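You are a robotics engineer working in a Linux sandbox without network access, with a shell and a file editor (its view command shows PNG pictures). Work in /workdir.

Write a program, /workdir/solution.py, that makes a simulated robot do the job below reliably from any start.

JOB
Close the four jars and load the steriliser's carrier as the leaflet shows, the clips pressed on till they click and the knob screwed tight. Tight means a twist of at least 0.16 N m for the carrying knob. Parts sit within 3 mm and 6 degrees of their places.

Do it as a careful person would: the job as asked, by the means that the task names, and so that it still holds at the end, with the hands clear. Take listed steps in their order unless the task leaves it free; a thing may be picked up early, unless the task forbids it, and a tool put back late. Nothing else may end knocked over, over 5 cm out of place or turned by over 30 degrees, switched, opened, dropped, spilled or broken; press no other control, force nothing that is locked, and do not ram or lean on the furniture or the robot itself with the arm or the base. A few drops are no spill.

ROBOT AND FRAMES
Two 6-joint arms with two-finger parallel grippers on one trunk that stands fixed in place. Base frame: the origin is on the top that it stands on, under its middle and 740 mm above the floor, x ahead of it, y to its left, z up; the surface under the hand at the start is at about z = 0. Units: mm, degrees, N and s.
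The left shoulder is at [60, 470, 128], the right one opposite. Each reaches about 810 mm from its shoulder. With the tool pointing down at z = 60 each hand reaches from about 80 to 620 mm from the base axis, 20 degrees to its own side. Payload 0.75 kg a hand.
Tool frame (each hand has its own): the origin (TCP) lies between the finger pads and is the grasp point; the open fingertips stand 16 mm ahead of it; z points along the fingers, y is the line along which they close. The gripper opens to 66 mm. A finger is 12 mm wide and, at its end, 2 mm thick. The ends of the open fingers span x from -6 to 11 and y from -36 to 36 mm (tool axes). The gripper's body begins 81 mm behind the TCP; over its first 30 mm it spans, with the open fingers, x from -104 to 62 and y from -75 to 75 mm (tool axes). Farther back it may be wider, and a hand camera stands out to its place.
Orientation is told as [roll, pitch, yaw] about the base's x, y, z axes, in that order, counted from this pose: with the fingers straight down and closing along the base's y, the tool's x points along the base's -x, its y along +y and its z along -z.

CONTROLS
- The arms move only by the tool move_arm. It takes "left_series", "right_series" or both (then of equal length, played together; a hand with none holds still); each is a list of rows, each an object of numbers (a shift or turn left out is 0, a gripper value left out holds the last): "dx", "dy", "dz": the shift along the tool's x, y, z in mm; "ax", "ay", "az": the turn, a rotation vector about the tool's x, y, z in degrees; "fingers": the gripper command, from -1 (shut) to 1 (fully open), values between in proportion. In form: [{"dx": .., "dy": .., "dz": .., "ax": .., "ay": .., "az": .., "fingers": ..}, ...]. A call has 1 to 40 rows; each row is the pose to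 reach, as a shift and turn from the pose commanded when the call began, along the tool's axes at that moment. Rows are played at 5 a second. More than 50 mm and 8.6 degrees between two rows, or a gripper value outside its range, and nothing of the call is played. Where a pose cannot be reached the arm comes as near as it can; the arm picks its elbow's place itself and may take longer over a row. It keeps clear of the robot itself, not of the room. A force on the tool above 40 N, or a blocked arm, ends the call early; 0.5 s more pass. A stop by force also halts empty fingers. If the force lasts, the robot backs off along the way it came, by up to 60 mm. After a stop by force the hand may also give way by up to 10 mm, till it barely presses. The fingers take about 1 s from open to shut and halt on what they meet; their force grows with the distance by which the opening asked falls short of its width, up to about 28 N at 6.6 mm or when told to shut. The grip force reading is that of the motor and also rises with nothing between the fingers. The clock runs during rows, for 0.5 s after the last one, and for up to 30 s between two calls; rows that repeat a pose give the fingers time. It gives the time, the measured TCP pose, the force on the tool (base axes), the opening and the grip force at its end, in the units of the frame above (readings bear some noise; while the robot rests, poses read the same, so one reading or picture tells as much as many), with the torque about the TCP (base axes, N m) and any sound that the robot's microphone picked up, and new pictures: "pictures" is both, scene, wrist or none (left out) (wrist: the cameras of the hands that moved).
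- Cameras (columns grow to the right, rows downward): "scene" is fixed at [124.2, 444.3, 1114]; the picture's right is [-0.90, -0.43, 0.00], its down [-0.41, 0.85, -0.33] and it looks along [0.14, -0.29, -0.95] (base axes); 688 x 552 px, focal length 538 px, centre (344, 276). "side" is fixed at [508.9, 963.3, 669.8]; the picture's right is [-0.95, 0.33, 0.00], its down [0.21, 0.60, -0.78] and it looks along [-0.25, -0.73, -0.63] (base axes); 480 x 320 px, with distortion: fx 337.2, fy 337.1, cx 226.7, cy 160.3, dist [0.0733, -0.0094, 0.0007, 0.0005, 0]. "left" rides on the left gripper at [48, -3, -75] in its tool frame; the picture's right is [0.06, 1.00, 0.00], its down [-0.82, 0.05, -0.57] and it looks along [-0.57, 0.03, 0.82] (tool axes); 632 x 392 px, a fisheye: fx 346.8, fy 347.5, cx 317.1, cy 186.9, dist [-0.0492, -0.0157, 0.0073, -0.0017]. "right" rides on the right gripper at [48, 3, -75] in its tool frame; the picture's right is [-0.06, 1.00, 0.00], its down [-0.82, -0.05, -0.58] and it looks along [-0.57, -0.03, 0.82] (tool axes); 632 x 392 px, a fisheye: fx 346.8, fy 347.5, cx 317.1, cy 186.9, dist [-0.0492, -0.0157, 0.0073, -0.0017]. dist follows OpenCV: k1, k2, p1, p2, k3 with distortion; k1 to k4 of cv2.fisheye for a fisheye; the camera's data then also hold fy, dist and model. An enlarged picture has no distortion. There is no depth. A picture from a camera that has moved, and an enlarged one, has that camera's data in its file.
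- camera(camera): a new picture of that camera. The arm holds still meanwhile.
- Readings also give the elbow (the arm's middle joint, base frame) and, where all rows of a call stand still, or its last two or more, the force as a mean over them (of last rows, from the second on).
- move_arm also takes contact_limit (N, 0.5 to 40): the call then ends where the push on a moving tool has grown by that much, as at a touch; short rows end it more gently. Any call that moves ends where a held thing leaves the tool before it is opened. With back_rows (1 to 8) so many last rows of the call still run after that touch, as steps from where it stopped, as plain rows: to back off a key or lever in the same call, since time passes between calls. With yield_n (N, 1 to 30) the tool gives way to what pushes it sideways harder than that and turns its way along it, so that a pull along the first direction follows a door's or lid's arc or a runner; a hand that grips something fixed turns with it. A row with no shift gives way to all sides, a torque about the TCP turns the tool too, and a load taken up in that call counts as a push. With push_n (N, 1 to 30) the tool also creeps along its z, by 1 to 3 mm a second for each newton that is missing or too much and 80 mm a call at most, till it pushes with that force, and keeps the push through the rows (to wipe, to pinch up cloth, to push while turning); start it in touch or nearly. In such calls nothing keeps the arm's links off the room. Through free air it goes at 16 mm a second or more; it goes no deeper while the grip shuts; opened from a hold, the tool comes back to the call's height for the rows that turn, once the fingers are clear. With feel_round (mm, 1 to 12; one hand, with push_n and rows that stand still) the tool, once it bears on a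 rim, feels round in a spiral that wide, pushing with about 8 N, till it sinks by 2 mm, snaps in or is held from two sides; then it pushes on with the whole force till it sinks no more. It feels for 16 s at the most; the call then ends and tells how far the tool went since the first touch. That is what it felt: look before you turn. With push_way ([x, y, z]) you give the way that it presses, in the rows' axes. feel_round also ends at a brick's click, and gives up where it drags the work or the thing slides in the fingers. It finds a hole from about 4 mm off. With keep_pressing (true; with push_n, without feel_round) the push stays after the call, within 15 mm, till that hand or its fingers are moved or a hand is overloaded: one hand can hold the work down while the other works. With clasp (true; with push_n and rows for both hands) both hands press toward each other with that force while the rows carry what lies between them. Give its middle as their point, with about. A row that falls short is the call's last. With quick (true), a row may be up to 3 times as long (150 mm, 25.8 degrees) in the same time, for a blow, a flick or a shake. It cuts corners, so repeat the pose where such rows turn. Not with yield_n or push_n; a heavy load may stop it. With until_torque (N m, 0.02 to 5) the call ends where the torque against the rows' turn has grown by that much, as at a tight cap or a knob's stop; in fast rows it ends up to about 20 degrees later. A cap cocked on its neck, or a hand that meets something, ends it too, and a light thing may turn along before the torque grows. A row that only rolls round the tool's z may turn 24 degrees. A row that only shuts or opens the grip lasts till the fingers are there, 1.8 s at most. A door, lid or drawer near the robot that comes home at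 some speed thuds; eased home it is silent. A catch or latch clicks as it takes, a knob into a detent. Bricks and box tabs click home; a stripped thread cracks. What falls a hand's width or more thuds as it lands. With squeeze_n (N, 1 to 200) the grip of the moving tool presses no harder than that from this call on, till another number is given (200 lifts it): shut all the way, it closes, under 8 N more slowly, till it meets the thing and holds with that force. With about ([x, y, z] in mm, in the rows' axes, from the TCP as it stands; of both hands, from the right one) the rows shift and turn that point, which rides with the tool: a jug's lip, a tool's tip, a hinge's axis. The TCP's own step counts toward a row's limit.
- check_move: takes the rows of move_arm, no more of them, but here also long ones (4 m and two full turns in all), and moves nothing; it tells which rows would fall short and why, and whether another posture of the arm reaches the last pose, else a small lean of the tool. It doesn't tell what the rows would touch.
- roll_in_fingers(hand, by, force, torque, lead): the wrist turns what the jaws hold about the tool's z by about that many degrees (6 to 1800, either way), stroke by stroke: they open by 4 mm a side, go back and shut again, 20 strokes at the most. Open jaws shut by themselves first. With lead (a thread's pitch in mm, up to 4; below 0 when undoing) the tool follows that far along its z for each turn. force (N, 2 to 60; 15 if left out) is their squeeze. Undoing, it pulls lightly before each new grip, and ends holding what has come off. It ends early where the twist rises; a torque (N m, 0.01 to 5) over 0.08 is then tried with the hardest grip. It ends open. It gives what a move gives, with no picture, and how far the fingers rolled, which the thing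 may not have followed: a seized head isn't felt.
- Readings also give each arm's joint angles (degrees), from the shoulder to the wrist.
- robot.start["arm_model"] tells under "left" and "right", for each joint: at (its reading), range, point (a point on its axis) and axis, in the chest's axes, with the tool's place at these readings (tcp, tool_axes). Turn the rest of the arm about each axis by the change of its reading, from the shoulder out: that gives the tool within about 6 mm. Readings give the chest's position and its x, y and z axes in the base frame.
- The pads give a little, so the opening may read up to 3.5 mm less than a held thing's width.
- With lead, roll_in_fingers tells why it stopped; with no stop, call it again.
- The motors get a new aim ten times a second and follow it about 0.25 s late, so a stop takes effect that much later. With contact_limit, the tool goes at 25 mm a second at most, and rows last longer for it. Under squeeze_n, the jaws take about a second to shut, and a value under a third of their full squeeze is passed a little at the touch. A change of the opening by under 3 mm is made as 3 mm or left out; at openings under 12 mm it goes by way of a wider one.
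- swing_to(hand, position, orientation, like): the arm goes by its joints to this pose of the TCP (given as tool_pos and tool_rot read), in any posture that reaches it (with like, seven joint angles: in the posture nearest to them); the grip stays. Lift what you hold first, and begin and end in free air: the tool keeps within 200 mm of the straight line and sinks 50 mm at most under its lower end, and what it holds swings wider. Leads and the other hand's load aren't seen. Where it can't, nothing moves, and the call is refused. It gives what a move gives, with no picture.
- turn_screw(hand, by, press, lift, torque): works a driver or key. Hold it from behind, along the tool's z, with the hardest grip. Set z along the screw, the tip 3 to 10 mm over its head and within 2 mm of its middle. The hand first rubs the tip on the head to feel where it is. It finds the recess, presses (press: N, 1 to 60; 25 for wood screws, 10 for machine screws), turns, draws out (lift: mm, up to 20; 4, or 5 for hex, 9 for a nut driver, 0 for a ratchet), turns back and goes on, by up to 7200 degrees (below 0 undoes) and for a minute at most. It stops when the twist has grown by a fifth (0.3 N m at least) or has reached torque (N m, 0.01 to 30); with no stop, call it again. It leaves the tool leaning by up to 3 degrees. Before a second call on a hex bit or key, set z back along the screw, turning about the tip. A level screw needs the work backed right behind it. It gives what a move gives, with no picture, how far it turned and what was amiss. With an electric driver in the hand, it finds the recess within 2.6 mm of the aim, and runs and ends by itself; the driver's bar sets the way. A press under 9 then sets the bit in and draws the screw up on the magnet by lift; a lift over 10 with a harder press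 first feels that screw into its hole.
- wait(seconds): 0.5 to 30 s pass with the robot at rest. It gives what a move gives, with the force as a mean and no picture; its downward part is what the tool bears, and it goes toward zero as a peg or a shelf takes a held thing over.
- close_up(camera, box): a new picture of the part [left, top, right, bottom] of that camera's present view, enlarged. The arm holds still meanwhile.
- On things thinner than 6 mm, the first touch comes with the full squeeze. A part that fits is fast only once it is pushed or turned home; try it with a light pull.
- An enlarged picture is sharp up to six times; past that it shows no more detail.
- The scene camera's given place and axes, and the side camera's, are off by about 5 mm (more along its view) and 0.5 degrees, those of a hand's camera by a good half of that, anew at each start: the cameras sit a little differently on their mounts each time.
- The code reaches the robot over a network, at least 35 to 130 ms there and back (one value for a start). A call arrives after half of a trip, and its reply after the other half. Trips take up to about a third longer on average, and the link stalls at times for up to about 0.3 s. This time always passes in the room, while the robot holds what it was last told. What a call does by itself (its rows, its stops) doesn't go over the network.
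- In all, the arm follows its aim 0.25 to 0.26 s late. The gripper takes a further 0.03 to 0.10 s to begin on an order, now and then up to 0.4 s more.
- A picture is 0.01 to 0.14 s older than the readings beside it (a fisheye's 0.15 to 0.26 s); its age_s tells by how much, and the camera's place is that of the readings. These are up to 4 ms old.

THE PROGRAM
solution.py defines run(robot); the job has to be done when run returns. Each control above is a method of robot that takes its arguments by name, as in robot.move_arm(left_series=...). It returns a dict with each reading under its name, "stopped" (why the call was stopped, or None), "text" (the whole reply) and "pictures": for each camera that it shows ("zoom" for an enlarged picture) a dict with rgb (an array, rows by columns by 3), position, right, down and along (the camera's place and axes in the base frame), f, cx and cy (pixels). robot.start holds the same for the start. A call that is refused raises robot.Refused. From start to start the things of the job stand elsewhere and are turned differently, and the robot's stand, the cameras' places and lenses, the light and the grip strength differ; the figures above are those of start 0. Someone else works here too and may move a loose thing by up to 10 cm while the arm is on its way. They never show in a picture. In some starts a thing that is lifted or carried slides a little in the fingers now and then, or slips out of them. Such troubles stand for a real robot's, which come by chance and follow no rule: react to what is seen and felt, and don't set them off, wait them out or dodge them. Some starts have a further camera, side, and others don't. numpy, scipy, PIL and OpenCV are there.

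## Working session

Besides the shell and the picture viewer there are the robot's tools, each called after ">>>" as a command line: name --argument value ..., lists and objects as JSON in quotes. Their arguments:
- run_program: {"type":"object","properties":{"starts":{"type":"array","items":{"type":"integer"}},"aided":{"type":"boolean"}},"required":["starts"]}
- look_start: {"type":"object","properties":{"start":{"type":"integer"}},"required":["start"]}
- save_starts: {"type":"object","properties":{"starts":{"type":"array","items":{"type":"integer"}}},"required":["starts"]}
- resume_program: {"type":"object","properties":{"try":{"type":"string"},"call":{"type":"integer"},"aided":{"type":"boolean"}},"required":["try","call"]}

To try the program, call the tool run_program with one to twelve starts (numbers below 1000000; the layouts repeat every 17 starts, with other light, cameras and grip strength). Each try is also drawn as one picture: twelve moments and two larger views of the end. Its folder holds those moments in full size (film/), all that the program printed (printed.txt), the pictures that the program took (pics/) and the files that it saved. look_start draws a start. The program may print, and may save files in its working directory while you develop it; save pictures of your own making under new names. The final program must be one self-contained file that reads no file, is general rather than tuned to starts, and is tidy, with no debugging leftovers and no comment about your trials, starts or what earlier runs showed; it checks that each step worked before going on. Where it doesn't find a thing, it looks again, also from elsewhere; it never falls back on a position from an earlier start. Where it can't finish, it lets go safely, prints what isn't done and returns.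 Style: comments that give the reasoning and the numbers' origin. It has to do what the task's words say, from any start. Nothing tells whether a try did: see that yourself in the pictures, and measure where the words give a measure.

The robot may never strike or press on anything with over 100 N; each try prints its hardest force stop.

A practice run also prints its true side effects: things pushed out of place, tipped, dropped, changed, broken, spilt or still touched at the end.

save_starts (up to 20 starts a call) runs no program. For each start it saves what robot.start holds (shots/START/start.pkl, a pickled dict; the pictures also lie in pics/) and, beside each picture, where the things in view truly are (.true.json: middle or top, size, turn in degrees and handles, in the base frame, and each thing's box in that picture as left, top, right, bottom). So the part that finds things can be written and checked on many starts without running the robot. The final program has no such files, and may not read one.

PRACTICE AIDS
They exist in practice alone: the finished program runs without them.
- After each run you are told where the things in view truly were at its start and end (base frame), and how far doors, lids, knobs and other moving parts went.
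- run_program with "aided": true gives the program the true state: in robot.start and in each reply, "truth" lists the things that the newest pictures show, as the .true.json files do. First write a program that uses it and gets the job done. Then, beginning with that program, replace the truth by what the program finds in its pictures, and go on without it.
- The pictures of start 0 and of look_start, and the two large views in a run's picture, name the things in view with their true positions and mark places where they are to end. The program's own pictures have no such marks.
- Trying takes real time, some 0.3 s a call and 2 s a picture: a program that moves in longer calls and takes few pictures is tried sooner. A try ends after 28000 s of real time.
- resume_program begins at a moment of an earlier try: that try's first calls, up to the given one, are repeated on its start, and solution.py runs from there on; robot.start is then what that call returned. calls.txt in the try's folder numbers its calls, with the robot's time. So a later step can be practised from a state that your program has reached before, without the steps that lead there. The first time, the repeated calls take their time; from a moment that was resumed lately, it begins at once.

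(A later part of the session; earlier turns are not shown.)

```bash
cd /workdir; cat src/d_room.py src/f_shapes.py
```

```text
# ---------------------------------------------------------------------------------------------
# Keeping clear of things
# ---------------------------------------------------------------------------------------------

def block(x, y, top, radius=0.0, half=(0.0, 0.0), yaw=0.0):
    """An obstacle that stands on the table: a rectangle widened by a radius, up to a height."""
    return np.array([x, y, yaw, *half, radius, top], float)


# The trunk's pole and foot and the arms' feet, measured in the scene pictures, and the space behind
# the pole, which the robot keeps its arms out of.
ROBOT_BLOCKS = [block(0, 0, 1200, 25), block(0, 0, 60, 55), block(-130, 0, 1200, 40, (50, 80))] + [
    part for y in (470, -470) for part in (block(60, y, 25, 105), block(60, y, 180, 80))]


def finger_outline(opening, levels):
    """For each level (tool z) the finger's span in x and its inner and outer y.

    Measured in close-ups that one hand took of the other: the fingers are wedges whose inner
    faces part by 4 degrees toward the hand.
    """
    half = opening / 2
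    return (np.interp(levels, [-58, -40, 16], [-26, -18.7, -1.7]),
            np.interp(levels, [-58, -20, 16], [29, 16, 8.2]),
            half + np.interp(levels, [-80, 16], [7, 0]),
            half + np.interp(levels, [-60, -20, 16], [28, 15.2, 1.85]))


def hand_balls(opening):
    """Balls (x, y, z, radius) in the tool frame that cover the hand, margin included.

    The margin grows from the fingertips, which the hand camera guides, to the hand's body.
    """
    levels = np.array([16, 9, 0, -10, -22, -34, -46, -58, -70])
    balls = [grid(np.linspace(left, right, 3 if z > -5 else 5), [-outer, -inner, inner, outer], z,
                  np.interp(z, [-58, 16], [3.5, 0.8]))
             for z, left, right, inner, outer in zip(levels, *finger_outline(opening, levels))]
    balls += [grid([-18, 0, 18], np.linspace(-66, 66, 9), [-92], [15]),        # the fingers' rail
              grid([34, 50], [0], [-85], [17]),                                # the camera
              grid([-101, -88, -72], [-11, 11], [-110, -132], [18]),           # the box opposite it
              grid([0], [0], [-135, -165, -200], [48])]                        # motor and wrist
    return np.vstack(balls)


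def behind_tips(balls):
    return balls[balls[:, 2] <= 0]


def carried(pose, balls):
    """Balls taken along by a pose, or by each pose of a stack."""
    centres = apply(pose, balls[:, :3])
    return np.concatenate([centres, np.broadcast_to(balls[:, 3:], centres.shape[:-1] + (1,))], -1)


def beside(x, y, obstacle):
    """How far these places are from a block, seen from above; below 0 inside it."""
    middle_x, middle_y, yaw, half_x, half_y, rounding, _ = obstacle
    cos, sin = np.cos(np.radians(yaw)), np.sin(np.radians(yaw))
    u = np.abs(cos * (x - middle_x) + sin * (y - middle_y)) - half_x
    v = np.abs(cos * (y - middle_y) - sin * (x - middle_x)) - half_y
    return np.hypot(np.maximum(u, 0), np.maximum(v, 0)) + np.minimum(np.maximum(u, v), 0) - rounding


def clearance(balls, blocks, enough=40.0):
    """The least gap between each set of balls and the blocks or the table, up to enough."""
    x, y, z, radius = np.moveaxis(balls, -1, 0)
    gaps = np.minimum(z - radius, enough)
    for obstacle in blocks:
        middle_x, middle_y, _, half_x, half_y, rounding, top = obstacle
        span = np.hypot(half_x, half_y) + rounding + enough + radius.max(initial=0)
        if x.size and x.min() - span < middle_x < x.max() + span and y.min() - span < middle_y < y.max() + span:
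            near = (z - radius < top + enough) & (np.abs(x - middle_x) < span) & (np.abs(y - middle_y) < span)
            aside, above = beside(x[near], y[near], obstacle), z[near] - top
            outside = np.hypot(np.maximum(aside, 0), np.maximum(above, 0))
            gaps[near] = np.minimum(gaps[near], outside + np.minimum(np.maximum(aside, above), 0) - radius[near])
    return gaps.min(-1)


def arm_clearance(arm, joints, balls, blocks, enough=40.0):
    """The clearance of the forearm, and of balls that ride with the tool, at each posture."""
    _, fore, tool = arm.links(joints)
    forearm = grid(np.linspace(0, 270, 10), [0], [0], [38])
    return clearance(np.concatenate([carried(tool, balls), carried(fore, forearm)], -2), blocks, enough)


def travel(joints):
    """The length of a joint move, in steps of 2 degrees of the arm or 6 of the wrist."""
    return np.max(np.abs(joints) / [2, 2, 2, 6, 6, 6], -1)


def between(*postures):
    return np.vstack([np.linspace(a, b, int(travel(b - a)) + 2)[1:] for a, b in zip(postures, postures[1:])])


def lowest(tool, balls):
    return np.min(apply(tool, balls[:, :3])[..., 2] - balls[:, 3], -1)


def ways_out(arm, joints, balls):
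    """The posture itself, and others that are lifted to various heights, drawn in and swung aside."""
    height, reach, aside = grid([110, 175, 225, 280], [600, 380], [0, -8, 8]).T
    tool = arm.tool(joints)
    rise = np.maximum(height - lowest(tool, balls), 0)
    wrist = tool[:3, 3] - HAND_LENGTH * tool[:3, 2] - SHOULDERS[arm.side][:3, 3]
    room = np.minimum(reach, np.sqrt(np.maximum(595 ** 2 - (wrist[2] + rise) ** 2, 1)))     # 595: the elbow's limit
    pull = wrist[:2, None] * (np.minimum(1, room / length(wrist[:2])) - 1)
    lifted = arm.solve(shift(*pull, rise) @ tool)
    lifted[np.abs(lifted - joints)[:, [3, 5]].max(1) > 60, 3:] = joints[3:]     # rather than flip the wrist
    lifted[:, 0] += aside
    # A stretched arm cannot rise without drawing in, unless it lets the hand tip up with it.
    tipped = joints - grid([0], [7, 14, 24], [0, -8], [0], [0], [0])
    return np.vstack([joints, np.clip([*lifted, *tipped], JOINT_LOW, JOINT_HIGH)])


def route(arm, goal, balls, blocks):
    """A path to the goal posture: straight if that is free, else up, across and down."""
    ends = np.array([arm.joints, goal])
    tips, floors, gaps = arm.tool(ends)[:, :3, 3], lowest(arm.tool(ends), balls), arm_clearance(arm, ends, balls, blocks)

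    def risk(path):
        # On the way the arm trails its path by a centimetre or two, so it needs 28 mm, and it stays
        # above a jar's height in case one has been moved. Near the ends it only has to gain room.
        tools = arm.tool(path)
        far = length(tools[..., None, :3, 3] - tips)
        need = np.minimum(28, np.min(gaps + 0.15 * far, -1) - 1)
        short = (need - arm_clearance(arm, path, balls, blocks)) / np.maximum(need, 2)
        low = np.minimum(95, np.min(floors + 0.6 * far, -1) - 25) - lowest(tools, balls)
        return np.where(short.max(-1) < 0.7, 60 * short.max(-1).clip(0) + low.max(-1).clip(0), np.inf)

    if risk(between(*ends)) == 0:
        return between(*ends)
    outs, ins = (ways_out(arm, end, balls) for end in ends)
    out_costs, in_costs = (travel(ways - end) + risk(np.linspace(end, ways, 16, axis=1))
                           for end, ways in zip(ends, (outs, ins)))
    bounds = out_costs[:, None] + travel(outs[:, None] - ins) + in_costs
    best, least = None, np.inf
    for i, j in zip(*np.unravel_index(np.argsort(bounds, None), bounds.shape)):
        if bounds[i, j] >= least:
            break
        cost = bounds[i, j] + risk(between(outs[i], ins[j]))
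        if cost < least:
            best, least = between(ends[0], outs[i], ins[j], goal), cost
    if best is None:
        raise Trouble(f"no free way for the {arm.side} arm")
    return best


# ---------------------------------------------------------------------------------------------
# The things, as measured in close-ups from many sides
# ---------------------------------------------------------------------------------------------

def darkness(colours):
    return -np.minimum(colours.mean(-1), 110)


def finger_shape(opening):
    """The three edges of each finger that the hand camera sees against the background."""
    (left, *_, tip_left), (_, right, _, tip_right), (inner, *_, tip_inner), (_, outer, _, tip_outer) = (
        finger_outline(opening, [-40, -20, 0, 16]))
    lines = [([tip_right - 1, tip_inner, 16], [tip_left + 1, tip_inner, 16], [0, -1, 1]),
             ([tip_left, tip_inner, 16], [left, inner, -40], [-1, -1, 0]),
             ([tip_right, tip_outer, 16], [right, outer, -20], [1, 1, 0])]
    return Shape(*(edge(*(np.multiply(v, [1, side, 1]) for v in (start, end, out, out)), (1, 1, 1), step=1.5)
                   for start, end, out in lines for side in (1, -1)), tone=darkness)


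# The carrier's frame has the thermometer's tube on its y axis. Its tray stands on feet, 6 mm high.
RING_RADIUS, RING_TOP, TUBE_Y, TUBE_TOP = 66.05, 26.0, 88.05, 62.1
FLOOR, SEAT_LEVEL, WASHER_TOP, STUD_TOP = 9.0, 12.0, 135.0, 147.0
CARRIER_SHAPE = Shape(
    lathe((0, 6, UNSEEN), (107, 6, (0, 0.3, 0)), (107, 22, SHARP), (102.9, 22, SHARP), (102.9, FLOOR, UNSEEN), step=6),
    moved(turn("z", [45, 135, 225, 315]) @ shift(RING_RADIUS),
          lathe((29.8, FLOOR, UNSEEN), (29.8, RING_TOP, SHARP), (27.9, RING_TOP, SHARP), (27.9, FLOOR, HOLLOW),
                (0, FLOOR, UNSEEN), step=4)),
    moved(shift(0, TUBE_Y), lathe((11.2, RING_TOP, UNSEEN), (11.2, TUBE_TOP, SHARP), (9.65, TUBE_TOP, SHARP),
                                  (9.65, FLOOR, UNSEEN), step=2)),
    lathe((3.95, 46, UNSEEN), (3.95, 121, OUTLINE), (3.95, 122, UNSEEN), step=5),
    lathe((0, 132, UNSEEN), (9, 132, OUTLINE), (9, 134.4, SOFT), (3.9, WASHER_TOP, UNSEEN), (3.9, 146, OUTLINE),
          (3, STUD_TOP, SOFT), (0, STUD_TOP, UNSEEN), step=1.5))


def orangeness(colours):
    """High on a seal, and about nothing on wood, steel and glass."""
    return colours @ np.float32([1.0, -1.6, 0.6])


def greenness(colours):
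    """Clear glass hardly differs in brightness from what lies behind it, but it tints it green."""
    tint = cv2.GaussianBlur(colours @ np.float32([-0.3, 1, -0.7]) / (colours[..., 1] + 10), (0, 0), 0.8)
    return np.clip(1200 * (tint - np.median(tint[::4, ::4])), -70, 150)


def brightness(colours):
    return colours[..., 0]


def warmth(colours):
    return colours @ np.float32([1.5, 0.0, -1.5])


# Round things have their origin in the middle of their underside.
JAR_SHAPE = Shape(lathe(
    (0, 0, UNSEEN), (24, 0, (0, 0.6, 0)), (25.7, 2.5, (0, 0.6, 0)), (25.7, 68, (0, 0.1, 0)), (28.6, 72, OUTLINE),
    (28.6, 77, OUTLINE), (0, 77, UNSEEN)), tone=greenness, clear=True)
# From close above, the thin wall hardly shows and the fruit's edges mislead; the flange is plain.
FLANGE_SHAPE = Shape(lathe((0, 72, UNSEEN), (28.6, 72, OUTLINE), (28.6, 77, OUTLINE), (0, 77, UNSEEN), step=1.5),
                     tone=greenness, clear=True)
LID_SHAPE = Shape(lathe(
    (0, 0, UNSEEN), (15.5, 0, (0.4, 0.4, 0.4)), (18.2, 6.9, (0.3, 0.3, 0.3)), (28.5, 6.9, (0.2, 1, 0.2)),
    (28.5, 15.4, (0, 1, 0.2)), (27, 17, (0, 1, 0.3)), (0, 17, UNSEEN)))
KNOB_SHAPE = Shape(lathe(
    (0, 0, UNSEEN), (11, 0, (0, 0.6, 0)), (11, 19.3, UNSEEN), (18, 19.3, (0, 0.5, 0)), (18, 29, OUTLINE),
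    (17.4, 31.5, OUTLINE), (15.6, 33, OUTLINE), (0, 33, UNSEEN), step=1.5), tone=darkness)
# The thermometer's steel foot mirrors what is round it, so only its scale and its cap count.
CAP_LEVEL = 177.0
CAP_SHAPE = Shape(lathe((0, -6.2, UNSEEN), (8.5, -6.2, OUTLINE), (8.5, 6.3, OUTLINE), (7.9, 7, OUTLINE), (0, 7, UNSEEN),
                        step=1.2))
THERMOMETER_SHAPE = Shape(moved(shift(0, 0, CAP_LEVEL), CAP_SHAPE.edges),
                          lathe((0, 55.8, UNSEEN), (7.25, 55.8, OUTLINE), (7.25, 58, UNSEEN), step=1.2),
                          lathe((7.25, 56, UNSEEN), (7.25, 160, OUTLINE), step=4))


def seal_shape():
    """The ring, with its tab along x."""
    ring = lathe((23.1, 0.4, UNSEEN), (28.6, 0.4, OUTLINE), (28.6, 2.8, OUTLINE), (23.1, 2.8, OUTLINE),
                 (23.1, 0.4, OUTLINE), (28.6, 0.4, UNSEEN))
    tab = cuboid(26, 39.3, -5, 5, 1, 2.4, OUTLINE, step=0.8)
    return Shape(ring[(ring[:, 0] < 25) | (np.abs(ring[:, 1]) > 6)], tab[tab[:, 0] > 29.5], tone=orangeness)


def clip_shape():
    """The bar along x with its origin under the middle, the legs below and the block on top."""
    leg = [(29.8, 0), (29.8, -17), (32.8, -23.4), (34, -23.4), (32.4, 1.6)]
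    band = prism(leg + [(-x, z) for x, z in leg[::-1]], -7, 7, SOFT, step=2)
    top = cuboid(-13.1, 13.1, -6.8, 6.8, 1.6, 10.4, SOFT, step=1.5)
    return Shape(moved(turn("x", 90), band), top[top[:, 2] > 2])


def stand_shape():
    body = cuboid(-28, 28, -28, 28, 5, 45, SOFT)
    return Shape(cuboid(-39.8, 39.8, -39.8, 39.8, 1, 5, OUTLINE), body[body[:, 2] > 5.1],
                 lathe((12, 45, UNSEEN), (8, 45, SOFT), (8, 30, UNSEEN)))


RACK_SHAPE = Shape(cuboid(-40, 40, -166, 166, 0, 5, OUTLINE, step=5), tone=warmth)
# An A3 sheet that leans back by 30 degrees; its origin is the middle of its lower edge.
LEAFLET_SHAPE = Shape(moved(turn("y", 30), cuboid(0, 1, -210, 210, 0, 301, OUTLINE, step=8)), tone=brightness)
```

```bash
cd /workdir; sed -n 1,125p src/j_hands.py
```

```text
# ---------------------------------------------------------------------------------------------
# Taking things and putting them down
# ---------------------------------------------------------------------------------------------

def vantage(arm, tool, points, balls, blocks, pillars, mask, rolls):
    """The posture in free air, close to this tool pose, from which the camera best sees the points.

    mask is the camera's view with the fingers, and what they hold, marked as hidden.
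    """
    aside, back, up, inward, roll = grid([0, 12, 25, 40, 60, 80, 130], [0, 30, 55], [0, 15, 35, 60, 90, 120],
                                         [0, 35], rolls).T
    home = unit((SHOULDERS[arm.side] - tool)[:2, 3])
    tools = shift(*np.outer(home, inward), up) @ tool @ turn("z", roll) @ shift(aside, 0, -back)
    postures = arm.solve(tools)
    gaps = arm_clearance(arm, postures, balls, blocks, 14)
    able = arm.allows(postures) & (gaps > 4)
    if not able.any():
        raise Trouble(f"the {arm.side} hand has no room to look")
    cameras, points = arm.camera(postures[able]), points[::len(points) // 60 + 1]
    seen = (mask.shows(mask.at(np.eye(4)).pixels(apply(inverse(cameras), points)), 12)
            & [unobstructed(points, camera[:3, 3], pillars) for camera in cameras]).mean(1)
    # A grazing view tells little about the distance.
    grazing = np.maximum(0.55 - unit(cameras[:, :3, 3] - points.mean(0))[:, 2], 0)
    costs = length(tools[:, :3, 3] - tool[:3, 3]) / 450 + np.abs(roll) / 900 + (14 - gaps) / 25
    return postures[able][np.argmax(seen - grazing - costs[able])]


class Load:
    """A thing in a hand. held is its pose in the tool frame, width the opening that it left."""

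    PIVOT = TIP - [0, 0, 6]     # the middle of what the pads touch
    PADS = np.eye(3)[:, [0, 2, 1]]  # their plane, and its normal
    # How far the held pose may be off (mm and degrees along the tool's axes). The closing fingers
    # centre a thing and square it to their pads; later it moves little, unless it slides.
    NEW, KNOWN, SLID = [0.6, 2, 0.6, 0.7, 0.9, 3], [0.4, 0.3, 0.4, 0.4, 1, 0.5], [4, 2, 4, 3, 6, 4]

    def __init__(self, arm, thing, grip, held):
        self.arm, self.thing, self.grip, self.held, self.width = arm, thing, grip, held, arm.opening
        self.handling = HANDLING[thing.kind]
        self.taken_at, self.taken_from = arm.tool(), thing.pose

    @property
    def pose(self):
        return self.arm.tool() @ self.held

    @property
    def raised(self):
        """The tool's pose with the thing lifted clear of where it was taken."""
        return shift(0, 0, self.handling.lift) @ self.taken_at

    def balls(self):
        points = apply(self.held, self.thing.kind.points[::4])
        return np.vstack([hand_balls(self.width), np.column_stack([points, np.full(len(points), 2)])])

    def masked(self, view):
        """The view without the held thing; a seal hides only what lies behind its ring."""
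        if self.thing.kind is SEAL:
            for part in turn("z", np.arange(0, 360, 20)):
                view.hide(apply(self.pose @ part, grid([21.5, 29.5], [-5, 5], [0, 4])), 2)
            view.hide(apply(self.pose, grid([26, 40], [-6, 6], [0, 4])), 2)
        else:
            view.hide(apply(self.pose, self.thing.kind.points), 4)
        return view

    def fit_within(self, shape, view, doubt, reach, spins=()):
        swings = [turn(axis, times * size) for axis, size in zip("yz", doubt[4:]) for times in (0, -1, 1, -2, 2)]
        guesses = [*(shift(*self.PIVOT) @ np.array(swings) @ shift(*-self.PIVOT) @ self.held),
                   *(self.held @ turn("z", spin) for spin in spins)]
        modes = np.column_stack([about(self.PIVOT, self.held, doubt),
                                 gap(self.held @ turn("z", max(spins, default=0) / 2), self.held)])
        return locate(shape, view, guesses, modes, reach, 1, self.PADS, centred=True)

    def fit(self, shape, view, usual):
        """The held pose that best fits a view given in the tool frame.

        Much is hidden by the fingers, and a free fit would wander along the line of sight.
        So it is held to the usual doubt, unless a slide clearly fits better.
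        """
        # A seal that slides between the pads spins about its own middle.
        spins = (-5, 5, -10, 10, -15, 15) if self.thing.kind is SEAL else ()
        held = self.fit_within(shape, view, usual, usual[1] + 1)
        slid = self.fit_within(shape, view, self.SLID, 10, spins)
        # Where little of it shows, some slide always fits a bit better.
        telling = min(held.seen, slid.seen) > 0.4 or held.score < self.handling.sure
        log('  scores %.2f %.2f'%(held.score,slid.score),'WIDE %s'%'!' if telling and slid.score > held.score + 0.06 else '')  # DEV
        return slid if telling and slid.score > held.score + 0.06 else held

    def fit_thermometer(self, view):
        """Seen end on, its ticks and digits pass for edges. So its cap is found first, then its swing about that."""
        top = self.held @ shift(0, 0, CAP_LEVEL)
        cap = locate(CAP_SHAPE, view, [top], [6, 2, 6, 3, 8, 3], 14, 1, self.PADS, keep=4, centred=True).pose
        beside_cap = view.at(view.pose)
        beside_cap.hide(apply(cap, CAP_SHAPE.edges[:, POINT]), 4)

        def refine(picture, guess, play):
            modes = about(cap[:3, 3], guess, [play, play, play, 1, 1, 1])
            return Fit(THERMOMETER_SHAPE, [picture], guess, modes, widths=(6, 4, 3, 2, 1.5, 1, 1))

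        def merit(fit):
            """Misses count against hits, so the scale is taken to be hidden only if it is found nowhere."""
            return (fit.score - 0.4 - 0.015 * abs(gap(fit.pose, self.held)[4])) * fit.count

        swung = nudge(top, grid(*(cap - top)[:3, 3], 0, np.arange(-15, 16), 0)) @ shift(0, 0, -CAP_LEVEL)
        return refine(view, max((refine(beside_cap, guess, 0.1) for guess in swung), key=merit).pose, 0.5)

    def check(self, usual=KNOWN):
        """See in a picture of the hand whether the thing has slid along the pads or swung on them."""
        arm, self.thing.pose = self.arm, self.pose
        view = arm.picture(self.thing.points, 40)
        shape = self.thing.shape_from(view.eye)
        view = view.at(inverse(arm.tool()) @ view.pose)
        fit = self.fit_thermometer(view) if self.thing.kind is THERMOMETER else self.fit(shape, view, usual).judged()
        slide = to_six(shift(*-self.PIVOT) @ fit.pose @ self.grip.pose @ shift(*self.PIVOT))
        log('in hand',self.thing.kind.name,gap(fit.pose,self.held),'score %.2f seen %.2f'%(fit.score,fit.seen),'open',arm.opening,'slide',slide);show(view,shape,fit.pose)  # DEV
        if fit.score < self.handling.sure or abs(arm.opening - self.width) > 4:
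            raise Trouble(f"the {self.thing.kind.name} is not held as it should be")
        self.held = fit.pose
        # Beyond this the fingers would be in the way at the seat; so it gets a new grip if it can.
        if self.handling.rests and (length(slide[[0, 2]]) > 8 or length(slide[3:5]) > 11):
            raise Trouble(f"the {self.thing.kind.name} hangs askew")


class Hands(Bench):
    """Moves one thing at a time, and measures it with the hand camera at every step."""
```

```bash
cd /workdir; cat src/h_bench.py
```

```text
# ---------------------------------------------------------------------------------------------
# What stands where, and where the arms truly are
# ---------------------------------------------------------------------------------------------

OPEN_HAND = hand_balls(FULL_OPENING)
FOLDED = [-35, 112, 0, 103, 0]      # shoulder to wrist, with the fingertips 260 mm above the table
FAR_WALL = block(1000, 0, 2000, 0, (150, 2000))
ANYWHERE = block(400, 0, 195, 0, (300, 700))    # the table, as high as the thermometer


def levelled(pose):
    """The pose set upright on the table."""
    return shift(*pose[:2, 3]) @ turn("z", bearing(pose[:3, 0]))


def viewpoints(arm, point, distances, slants, blocks):
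    """The postures from which the hand camera sees the point, just beyond the fingertips."""
    around, slant, roll, distance = grid(np.arange(0, 360, 30), slants, np.arange(0, 360, 45), distances).T
    cameras = (shift(*point) @ turn("z", around) @ turn("y", slant) @ turn("z", roll)
               @ shift(0, 0, distance) @ turn("x", 169))
    postures = arm.solve(cameras @ inverse(arm.mount))
    postures = postures[arm.allows(postures) & (np.abs(postures[:, 3]) < 70) & (postures[:, 4] > 25)]
    return postures[arm_clearance(arm, postures, OPEN_HAND, blocks) > 30]


class Calibration:
    """Finds an arm's errors from hand pictures of its own fingers and of the empty carrier."""

    VIEWS = 9
    MODEL_ERROR = [0.25, 0.25, 0.25, 0.05, 0.05, 0.05]  # what the chain leaves unexplained

    def __init__(self, arm, carrier):
        self.arm, self.carrier = arm, carrier
        self.doubt = np.diag(arm.SPREAD)    # its columns are the ways in which the errors may be off
        self.fingers = None

    @staticmethod
    def sighting(view, fit, floor):
        """A fit as the camera sees it, and the matrix that turns a miss into standard deviations."""
        axes = np.kron(np.eye(2), view.pose[:3, :3])
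        covariance = np.linalg.inv(axes.T @ fit.weight @ axes + 1e-4 * np.eye(6)) + np.diag(np.square(floor))
        return inverse(view.pose) @ fit.pose, np.linalg.cholesky(np.linalg.inv(covariance)).T

    def best_postures(self, blocks):
        """Pick, one by one, the views that tell the most about the errors."""
        arm = self.arm
        postures = viewpoints(arm, self.carrier[:3, 3] + [0, 0, 30], [260, 330], [10, 25, 40], blocks)
        seen = [inverse(arm.camera(postures, arm.errors + 0.01 * way)) @ self.carrier for way in (0, *self.doubt)]
        slopes = np.stack([gap(pose, seen[0]) / 0.01 / self.MODEL_ERROR for pose in seen[1:]], -1)
        gains, known, chosen = np.swapaxes(slopes, 1, 2) @ slopes, np.eye(24), []
        for _ in range(self.VIEWS):
            chosen.append(np.argmax(np.linalg.slogdet(known + gains)[1]))
            known = known + gains[chosen[-1]]
            gains[chosen[-1]] = 0
        return sorted(postures[chosen], key=lambda joints: joints[5])

    def see_fingers(self, views):
        arm = self.arm
        views = [view.at(arm.mount) for view in views]
        for view in views:
            view.hidden = np.zeros_like(view.hidden)
        fit = Fit(finger_shape(FULL_OPENING), views, np.eye(4), about(arm.mount[:3, 3], np.eye(4), arm.SPREAD[arm.MOUNT]),
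                  widths=(25, 18, 12, 8, 6, 4, 3, 2, 1.5, 1.5))
        if fit.score < 0.6:
            raise Trouble(f"the {arm.side} camera does not make out its fingers")
        self.fingers = self.sighting(views[0], fit, [0.1] * 6)

    def see_carrier(self, joints, view):
        """The carrier as this view shows it, searched for wherever the errors may yet put it."""
        view = view.at(self.arm.camera(joints))
        errors = self.arm.errors + np.random.default_rng(0).normal(size=(80, 24)) @ self.doubt.T
        guesses = view.pose @ inverse(self.arm.camera(joints, errors)) @ self.carrier
        loose, across = [20, 20, 20, 3, 3, 3], view.pose[:3, :3]
        fit = locate(CARRIER_SHAPE, view, guesses, loose, 12, 3, across)
        closer = [nudge(fit.pose, [*(depth * across[:, 2]), 0, 0, 0]) for depth in (0, -3, 3, -6, 6)]
        fit = locate(CARRIER_SHAPE, view, closer, loose, 4, 1, across, keep=2)
        log('cal',self.arm.side,round(fit.score,2),round(fit.seen,2))  # DEV
        return [(joints, *self.sighting(view, fit, self.MODEL_ERROR))] if fit.score > 0.74 else []

    def solve(self, sightings):
        """Fit the errors to the sightings, and tell how many of these agree with the result."""
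        arm = self.arm
        joints, seen, scales = map(np.array, zip(*sightings))

        def misses(amounts):
            errors = arm.USUAL + arm.SPREAD * amounts
            carrier = scales @ gap(inverse(arm.camera(joints, errors)) @ self.carrier, seen)[..., None]
            fingers = self.fingers[1] @ gap(inverse(nudge(arm.mount, errors[arm.MOUNT])), self.fingers[0])
            return np.concatenate([carrier.ravel(), fingers, amounts])

        result = optimize.least_squares(misses, (arm.errors - arm.USUAL) / arm.SPREAD, loss="soft_l1", f_scale=2)
        arm.errors = arm.USUAL + arm.SPREAD * result.x
        self.doubt = arm.SPREAD[:, None] * np.linalg.cholesky(np.linalg.inv(result.jac.T @ result.jac))
        log('cal miss',length(result.fun[:-30].reshape(-1, 6)))  # DEV
        return np.sum(length(result.fun[:-30].reshape(-1, 6)) < 8)

    def run(self, blocks):
        arm, shots, sightings = self.arm, [], []
        outline = apply(self.carrier, np.vstack([grid([-88, 88], [-88, 88], [0]), [0, 0, STUD_TOP]]))
        for posture in self.best_postures(blocks):
            arm.go(route(arm, posture, OPEN_HAND, blocks))
            shots.append((arm.joints, arm.picture(outline, 35)))
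        self.see_fingers([arm.lens] + [view for _, view in shots[::2]])
        for shot in shots:
            sightings += self.see_carrier(*shot)
            if sightings:
                self.solve(sightings)
        # The first views were searched with little to go by, so all are looked at once more.
        sightings = [sighting for shot in shots for sighting in self.see_carrier(*shot)]
        if len(sightings) < 7 or self.solve(sightings) < 7:
            raise Trouble(f"the {arm.side} camera's views of the carrier do not agree")


class Bench:
    """The arms, the scene camera and all that is known about the things on the table."""

    def __init__(self, robot):
        self.robot = robot
        self.arms = [Arm(robot, "left"), Arm(robot, "right")]
        self.scene = View(robot.start["pictures"]["scene"])
        self.things = []
        self.parked = set()
        self.lost = []          # things that were not where they were thought to be
        self.unsafe = []        # blocks that cover where a missing thing may stand

    def all(self, *kinds):
        return [thing for thing in self.things if thing.kind in kinds]

    @property
    def carrier(self):
        return self.all(CARRIER)[0]

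    def blocks(self, *leave_out):
        return [*ROBOT_BLOCKS, FAR_WALL, *self.unsafe,
                *(part for thing in self.things if thing not in leave_out for part in thing.blocks())]

    def bulk(self, arm):
        """The balls that ride with this hand, and the blocks that they have to keep clear of."""
        return hand_balls(arm.opening), self.blocks()

    def go_by_joints(self, arm, posture, pace=40):
        arm.go(route(arm, posture, *self.bulk(arm)), pace)

    def go_to(self, arm, tool):
        self.go_by_joints(arm, arm.solve(tool))

    # ----- clearing the view

    def park(self, arm, waist=90):
        """Fold the arm over its foot and swing it aside, out of the other's way and the camera's."""
        waist = np.copysign(waist, SHOULDERS[arm.side][1, 3])
        if arm not in self.parked:
            self.go_by_joints(arm, np.array([arm.joints[0], *FOLDED]))
        if abs(arm.joints[0] - waist) > 5:
            arm.go([[arm.joints[0], *FOLDED], [waist, *FOLDED]])
        self.parked.add(arm)

    def stow(self, arm):
        """Swing the arm behind the table, where it hides the least from the scene camera."""
        self.park(arm, 155)
        arm.go([[arm.joints[0], -15, 100, 0, 95, 0]])

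    def clear_view(self):
        for arm in sorted(self.arms, key=lambda arm: arm in self.parked):
            self.stow(arm)

    def use(self, arm):
        """Only one arm works at a time, so that the two never meet."""
        for other in set(self.arms) - self.parked - {arm}:
            self.park(other)
        if arm in self.parked:
            arm.go([[arm.joints[0], *FOLDED], [0, *FOLDED]])
            self.parked.remove(arm)

    # ----- the scene camera

    def without_robot(self, view):
        view.hide(grid([-45, 45], [-45, 45], [0, 60]), 2)
        for arm in self.arms:
            upper, fore, tool = arm.links(arm.joints)
            for link, corners in ((SHOULDERS[arm.side], grid([-75, 75], [-75, 75], [-128, -40])),
                                  (SHOULDERS[arm.side] @ turn("z", 45), grid([-80, 80], [-80, 80], [-128])),
                                  (upper, grid([-25, 25], [-40, 40], [0, 300])),
                                  (upper, grid([-20, 90], [-50, 50], [265, 335])),
                                  (fore, grid([0, 300], [-25, 25], [-25, 25])),
                                  (tool, grid([-100, 55], [-25, 25], [-135, -80])),
                                  (tool, grid([-30, 30], [-70, 70], [-200, -60])),
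                                  (tool, grid([-15, 15], [-1, 1], [-60, 16]) * [1, arm.opening / 2 + 10, 1])):
                view.hide(apply(link, corners), 2)
        return view

    def close_up(self, points):
        box = self.scene.box_round(points, 8, self.scene.size[0] / self.scene.size[1])
        shot = self.robot.close_up(camera="scene", box=box)["pictures"]["zoom"]
        return self.without_robot(View(shot).at(self.scene.pose))

    def overview(self):
        """The scene picture three times enlarged, pieced together from nine close-ups."""
        whole = self.robot.camera(camera="scene")["pictures"]["scene"]
        (width, height), centre = self.scene.size, 3 * self.scene.centre
        canvas = np.zeros((3 * height, 3 * width, 3), np.uint8)
        for left, top in itertools.product(*(np.linspace(0, size * 2 // 3, 3, dtype=int) for size in (width, height))):
            box = [int(v) for v in (left, top, min(width, left + width // 3 + 1), top + height // 3)]
            tile = View(self.robot.close_up(camera="scene", box=box)["pictures"]["zoom"])
            # Each close-up has its own exposure, which would leave edges at the seams.
            gain = whole["rgb"][box[1]:box[3], box[0]:box[2]].mean() / tile.rgb.mean()
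            zoom = 3 * self.scene.focal[0] / tile.focal[0]
            cv2.warpAffine((tile.rgb * gain).clip(0, 255).astype(np.uint8),
                           np.column_stack([zoom * np.eye(2), centre - zoom * tile.centre]),
                           canvas.shape[1::-1], canvas, cv2.INTER_LINEAR, cv2.BORDER_TRANSPARENT)
        view = View(dict(whole, rgb=canvas, f=3 * self.scene.focal[0], fy=3 * self.scene.focal[1], cx=centre[0], cy=centre[1]))
        SAVE.setdefault('overviews',[]).append(pack(self.without_robot(view.at(self.scene.pose))))  # DEV
        return self.without_robot(view.at(self.scene.pose))

    def measure_carrier(self, rough):
        """The empty carrier's exact pose. Since it stands level, it also shows the scene camera's error."""
        view = self.close_up(rough.points)
        fit = locate(CARRIER_SHAPE, view, [nudge(rough.pose, [0, 0, z, 0, 0, yaw])
                                           for z in (0, -8, 8) for yaw in (0, -2, 2)], [8, 8, 10, 0.7, 0.7, 5], 4, 0.8)
        # Only the tube tells one quarter turn from another.
        fit = max((Fit(CARRIER_SHAPE, [view], fit.pose @ turn("z", quarter), [2, 2, 5, 0.5, 0.5, 2])
                   for quarter in (0, 90, 180, 270)), key=lambda fit: fit.score)
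        log('scene carrier',to_six(fit.pose),fit.score)  # DEV
        if fit.score < 0.7:
            raise Trouble("the carrier is not clearly seen")
        self.scene.pose = levelled(fit.pose) @ inverse(fit.pose) @ self.scene.pose
        return Thing(CARRIER, levelled(fit.pose))

    # ----- finding everything

    def missing(self):
        return [kind for kind in KINDS if len(self.all(kind)) < kind.count]

    def add_from(self, view):
        """Take up the missing things that the view shows, and tell where else they may be."""
        hints = []
        for kind in self.missing():
            found = search(kind, view, self.things)[:kind.count - len(self.all(kind))]
            log('  found',kind.name,['%s %.2f/%.2f'%(t.middle.round(),t.cue,t.score) for t,_ in found])  # DEV
            self.things += [thing for thing, margin in found if margin >= 0]
            hints += [thing.middle for thing, margin in found if margin < 0]
        # Until the tall things have been found, they may stand anywhere.
        self.unsafe = [] if self.all(THERMOMETER) and self.all(LEAFLET) else [ANYWHERE]
        return hints

    def postures_over(self, spot, distances, slants):
        """The nearer arm that can look at the spot, and its postures for that, the steepest first."""
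        for arm in sorted(self.arms, key=lambda arm: length(SHOULDERS[arm.side][:3, 3] - spot)):
            postures = viewpoints(arm, spot, distances, slants, self.blocks())
            if len(postures):
                self.use(arm)
                steepness = unit(arm.camera(postures)[:, :3, 3] - spot)[:, 2] - np.abs(postures[:, 5]) / 2000
                return arm, postures[np.argsort(-steepness)]
        return None, []

    def picture_from(self, arm, posture, points=None):
        self.go_by_joints(arm, posture)
        if arm.opening < FULL_OPENING - 3:      # shut fingers hide the middle of the view
            arm.set_fingers(FULL_OPENING)
        return arm.picture(points)

    def views_of(self, spots):
        """A wide picture from a hand's camera of each spot that an arm gets over."""
        for spot in spots:
            arm, postures = self.postures_over(spot, [330, 400], [0, 15, 30])
            if arm:
                log('look_around',spot,[k.name for k in self.missing()])  # DEV
                yield self.picture_from(arm, postures[0])

    @staticmethod
    def spots_left(view):
        """Spots all over the table; first those of which this view shows the least."""
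        spots = grid([120, 330, 540], np.arange(-600, 601, 200), [0])
        blind = ndimage.uniform_filter(1.0 - plan_view(view, 0)[1], 100)
        return spots[np.argsort(-blind[np.searchsorted(PLAN_X, spots[:, 0]), np.searchsorted(PLAN_Y, spots[:, 1])])]

    def set_up(self):
        """Find the things and calibrate both arms."""
        self.unsafe = [ANYWHERE]
        self.clear_view()
        view = self.overview()
        rough = search(CARRIER, view, [])
        if not rough:
            raise Trouble("the carrier is not seen")
        self.things = [self.measure_carrier(rough[0][0])]
        view = view.at(self.scene.pose)
        view.layers = {}
        spots = [*self.add_from(view), *self.spots_left(view)]
        log('missing',[k.name for k in self.missing()])  # DEV
        for arm in self.arms:
            self.use(arm)
            Calibration(arm, self.carrier.pose).run(self.blocks())
        for view in self.views_of(itertools.takewhile(lambda _: self.missing(), spots)):
            SAVE.setdefault('looks',[]).append(pack(view))  # DEV
            self.add_from(view)
        self.unsafe = []
        snap(self);[log(t.kind.name,to_six(t.pose)) for t in self.things]  # DEV

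    # ----- finding a thing again

    def two_views(self, thing):
        """Close pictures of a thing's place, from above and from about 30 degrees aside."""
        spot, reach = thing.middle * [1, 1, 0] + 15 * UP, np.ptp(thing.kind.points, axis=0).max() / 2 + 20
        arm, postures = self.postures_over(spot, np.array([170, 230, 300]) + 0.7 * reach, [12, 30, 45, 55])
        if not arm:
            return []
        sights = unit(arm.camera(postures)[:, :3, 3] - spot)
        aside = np.argmin(travel(postures - postures[0]) / 60 + 8 * np.abs(sights @ sights[0] - 0.85))
        outline = np.vstack([spot + grid([-reach, reach], [-reach, reach], [0]), thing.points])
        return [self.picture_from(arm, posture, outline) for posture in postures[[0, aside]]]

    def examine(self, thing):
        """Tell whether the thing lies here, and find how: after a fall it may lean or be overturned.

        One picture allows many poses, so a second one has to bear the pose out.
        """
        views, shape, best = self.two_views(thing), thing.kind.shape, (0, thing.pose)
        levels = {0, *(round(part[-1]) for other in self.things for part in other.blocks()
                       if part[-1] < 130 and beside(*thing.middle[:2], part) < 10)}
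        levels |= {SEAT_LEVEL} if RING_TOP in levels else set()
        shifts = grid(np.arange(-24, 25, 3), np.arange(-24, 25, 3), [0])
        for tips, tilt in (([], 2), ([14, 30], 12)):
            if not views or best[0] > thing.kind.enough[2] + 0.2:
                break
            for start in scan(shape, views[0], ways_to_lie(thing, levels, tips), shifts, 3, 10, ()):
                middle = Thing(thing.kind, start).middle
                first = Fit(shape, views[:1], start, about(middle, start, [6, 6, 8, tilt, tilt, 10]),
                            widths=np.geomspace(3, 0.3, 8) * views[0].scale(start))
                second = locate(shape, views[1], [first.pose], about(middle, first.pose, [2, 2, 3, 2, 2, 2]), 4, 1,
                                views[1].pose[:3, :3], keep=1, centred=True)
                score = min(first.judged().score, second.judged().score) * (min(first.seen, second.seen) > 0.4)
                best = max(best, (score, second.pose), key=lambda pair: pair[0])
            log('EXAMINE',thing.kind.name,thing.middle,levels,tips,'score %.2f'%best[0],to_six(best[1]),lean(best[1]));[show(v,shape,best[1]) for v in views];truth(thing.kind.name,thing.middle)  # DEV
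        thing.pose = best[1]
        return best[0] > thing.kind.enough[2]

    def sightings(self, kind, lost):
        """Where a missing thing may lie: close to where it was lost, or else anywhere on the table."""
        others = [thing for thing in self.things if thing.kind is not kind]
        outside = [thing for thing in others if length((thing.pose - self.carrier.pose)[:2, 3]) > 107]

        def in_view(view, hidden, doubt):
            SAVE.setdefault('finds',[]).append((kind.name,pack(view),[(t.kind.name,t.pose) for t in self.things]))  # DEV
            found = search(kind, view, hidden, fallen=True)
            log('  found',kind.name,['%s %.2f/%.2f'%(t.middle.round(),t.cue,t.score) for t,_ in found])  # DEV
            return [thing for thing, margin in found
                    if margin > -doubt and not any(thing.near(known, 25) for known in self.all(kind))][:2]

        # It may also have fallen into the carrier, but the glints there pass for much, so that comes last.
        close = list(self.views_of([lost.middle * [1, 1, 0]] if lost else []))
        for view in close:
            yield from in_view(view, others, 0.3)
        if lost:
            yield Thing(kind, lost.pose)
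        self.clear_view()
        overview = self.overview()
        spots = self.spots_left(overview)
        yield from in_view(overview, others, 0.2)
        for view in [*close, overview]:
            yield from in_view(view, outside, 0.3)
        for view in self.views_of(spots):
            yield from in_view(view, others, 0.2)
            yield from in_view(view, outside, 0.05)

    def find(self, kind, lost=None):
        """Search till one more thing of this kind is found, or there is nowhere left to look."""
        # It may have been moved by 10 cm, and stand in the way there.
        self.unsafe = [block(*lost.middle[:2], np.ptp(kind.points[:, 2]) + 6, 130)] if lost else []
        # What has been lost at one place again and again is likely a shadow or a glint.
        ruled_out = [thing for thing in self.lost if thing.kind is kind
                     and sum(other.kind is kind and other.near(thing, 10) for other in self.lost) > 3]
        try:
            for thing in self.sightings(kind, lost):
                if not any(length((thing.middle - other.middle)[:2]) < 12 for other in ruled_out):
                    ruled_out.append(copy.copy(thing))
                    if self.examine(thing) and not any(thing.near(known, 8) for known in self.all(kind)):
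                        self.things.append(thing)
                        return
        finally:
            self.unsafe = []
```

```bash
cd /workdir; ls runs/ | tail -14; grep -E "TROUBLE|plan|BRING|PLACED|carrier now" runs/041_start272/out.txt | cut -c1-220
```

```text
040_start268
040_start269
041_start270
041_start271
041_start272
041_start273
041_start274
041_start275
041_start276
041_start277
041_start278
041_start279
041_start280
041_start281
[54] TROUBLE the left camera's views of the carrier do not agree ['  File "solution.py", line 1585, in set_up', '    ~~~~~~~~~~~~~~~~~~~~~~~~~~~~~~~~~~~~~~~^^^^^^^^^^^^^^^', '    raise Trouble(f"the {arm.side} camera\'s 
[141] plan [('left', 2, 10, [370.0, 7.0])] 1.13
[179] PLACED mirabelle jar [-0.26 -0.77  0.51] 0.47974740038793584 1.9219834601387893 t 348.6
[179] plan [('left', 4, 20, [463.0, 9.0])] 1.33
[210] PLACED cherry jar [1.51 0.79 0.8 ] -0.12115491960395985 0.1310583340421561 t 390.8
[210] plan [('left', 6, 30, [372.0, -87.0])] 1.67
[247] PLACED damson jar [1.08 0.81 0.91] -0.11901803713222137 0.12190083591932567 t 436.0
[247] plan [('left', 0, 0, [110.0, 160.0]), ('right', 4, 20, [465.0, -85.0])] 2.44
[274] plan [('right', 4, 20, [465.0, -85.0])] 1.32
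[316] PLACED bean jar [1.03 1.85 1.03] -0.2506193253148581 1.4839370279017725 t 539.9
[316] plan [('right', 0, 0, [373.0, -88.0])] 1.42
[357] PLACED seal [-0.21 -0.27  1.11] 0.08190197162792856 0.6618655915528301 t 597.1
[357] plan [('right', 0, 0, [369.0, 7.0])] 1.5
[417] PLACED seal [0.44 0.62 1.48] -0.27264425754839294 1.206978695571297 t 681.2
[417] plan [('right', 0, 0, [467.0, -86.0])] 1.36
[477] TROUBLE the seal does not go in ['    ~~~~~~~~~~^^^^^^^^^^^^^', '    tool = self.put_in(seat)', '    raise Trouble(f"the {seat.kind.name} does not go in")']
[484] plan [('right', 81, 15, [464.0, 7.0])] 2.73
[533] PLACED seal [-0.53 -0.2   0.96] -0.5015792407045296 0.955885929426793 t 874.7
[533] plan [('right', 0, 0, [467.0, -87.0])] 1.34
[604] PLACED seal [-1.88  0.82  1.23] -1.061338505769271 0.9265407215050988 t 981.5
[604] plan [('right', 2, 10, [466.0, -85.0])] 1.13
[640] PLACED lid [0.31 0.8  1.03] 0.6765401174007195 0.21548735215794962 t 1028.1
[640] plan [('left', 2, 10, [369.0, 7.0])] 1.13
[676] PLACED lid [0.68 0.92 1.67] -1.0742404432386792 1.3412022678012812 t 1080.7
[676] plan [('left', 4, 20, [464.0, 7.0])] 1.34
[715] PLACED lid [-1.18 -0.46  0.73] 0.0009721707402121638 0.13328617311320445 t 1135.2
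[715] plan [('left', 5, 30, [372.0, -88.0])] 1.59
[748] PLACED lid [-0.57 -0.3   0.83] -0.0242427068065183 0.14135671941035816 t 1183.2
[748] plan [('right', 24, 0, [195.0, 43.0]), ('left', 4, 45, [350.0, 360.0]), ('left', 11, 30, [464.0, 7.0])] 4.87
[777] plan [('left', 4, 45, [350.0, 360.0]), ('left', 11, 30, [464.0, 7.0])] 3.67
[812] plan [('left', 11, 30, [464.0, 7.0])] 1.55
[859] PLACED clip [0. 0. 0.] 0.0 0.0 t 1361.5
[859] plan [('right', 7, 60, [390.0, -280.0]), ('right', 9, 15, [467.0, -84.0])] 3.68
[888] plan [('right', 9, 15, [467.0, -84.0])] 1.21
[940] PLACED clip [0. 0. 0.] 0.0 0.0 t 1479.7
[940] TROUBLE the clip cannot be brought to its place from where it seems to be ['                      ~~~~^^^^^^^^^^^^^^^^^^^^^^^^^^^^^^^^^^^^^^^^^^^^^^^^^^^^^^^^', '                           ^^^^^^^^^^^^^^^^^^^^^^^^^
[1152] plan [('right', 27, 30, [390.0, -434.0]), ('right', 4, 45, [371.0, 6.0])] 4.46
[1179] plan [('right', 4, 45, [371.0, 6.0])] 2.46
[1226] PLACED clip [0. 0. 0.] 0.0 0.0 t 2325.1
[1382] plan [('left', 33, 42, [225.0, 157.0]), ('right', 4, 45, [372.0, -88.0])] 5.18
[1389] TROUBLE the clip is not where it was ['  File "solution.py", line 2134, in look_at', '           ~~~~~~~~~~~~^^^^^^^^^^^^^^^^^^^^^^^^^^^^^', '    raise Lost(thing)']
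```

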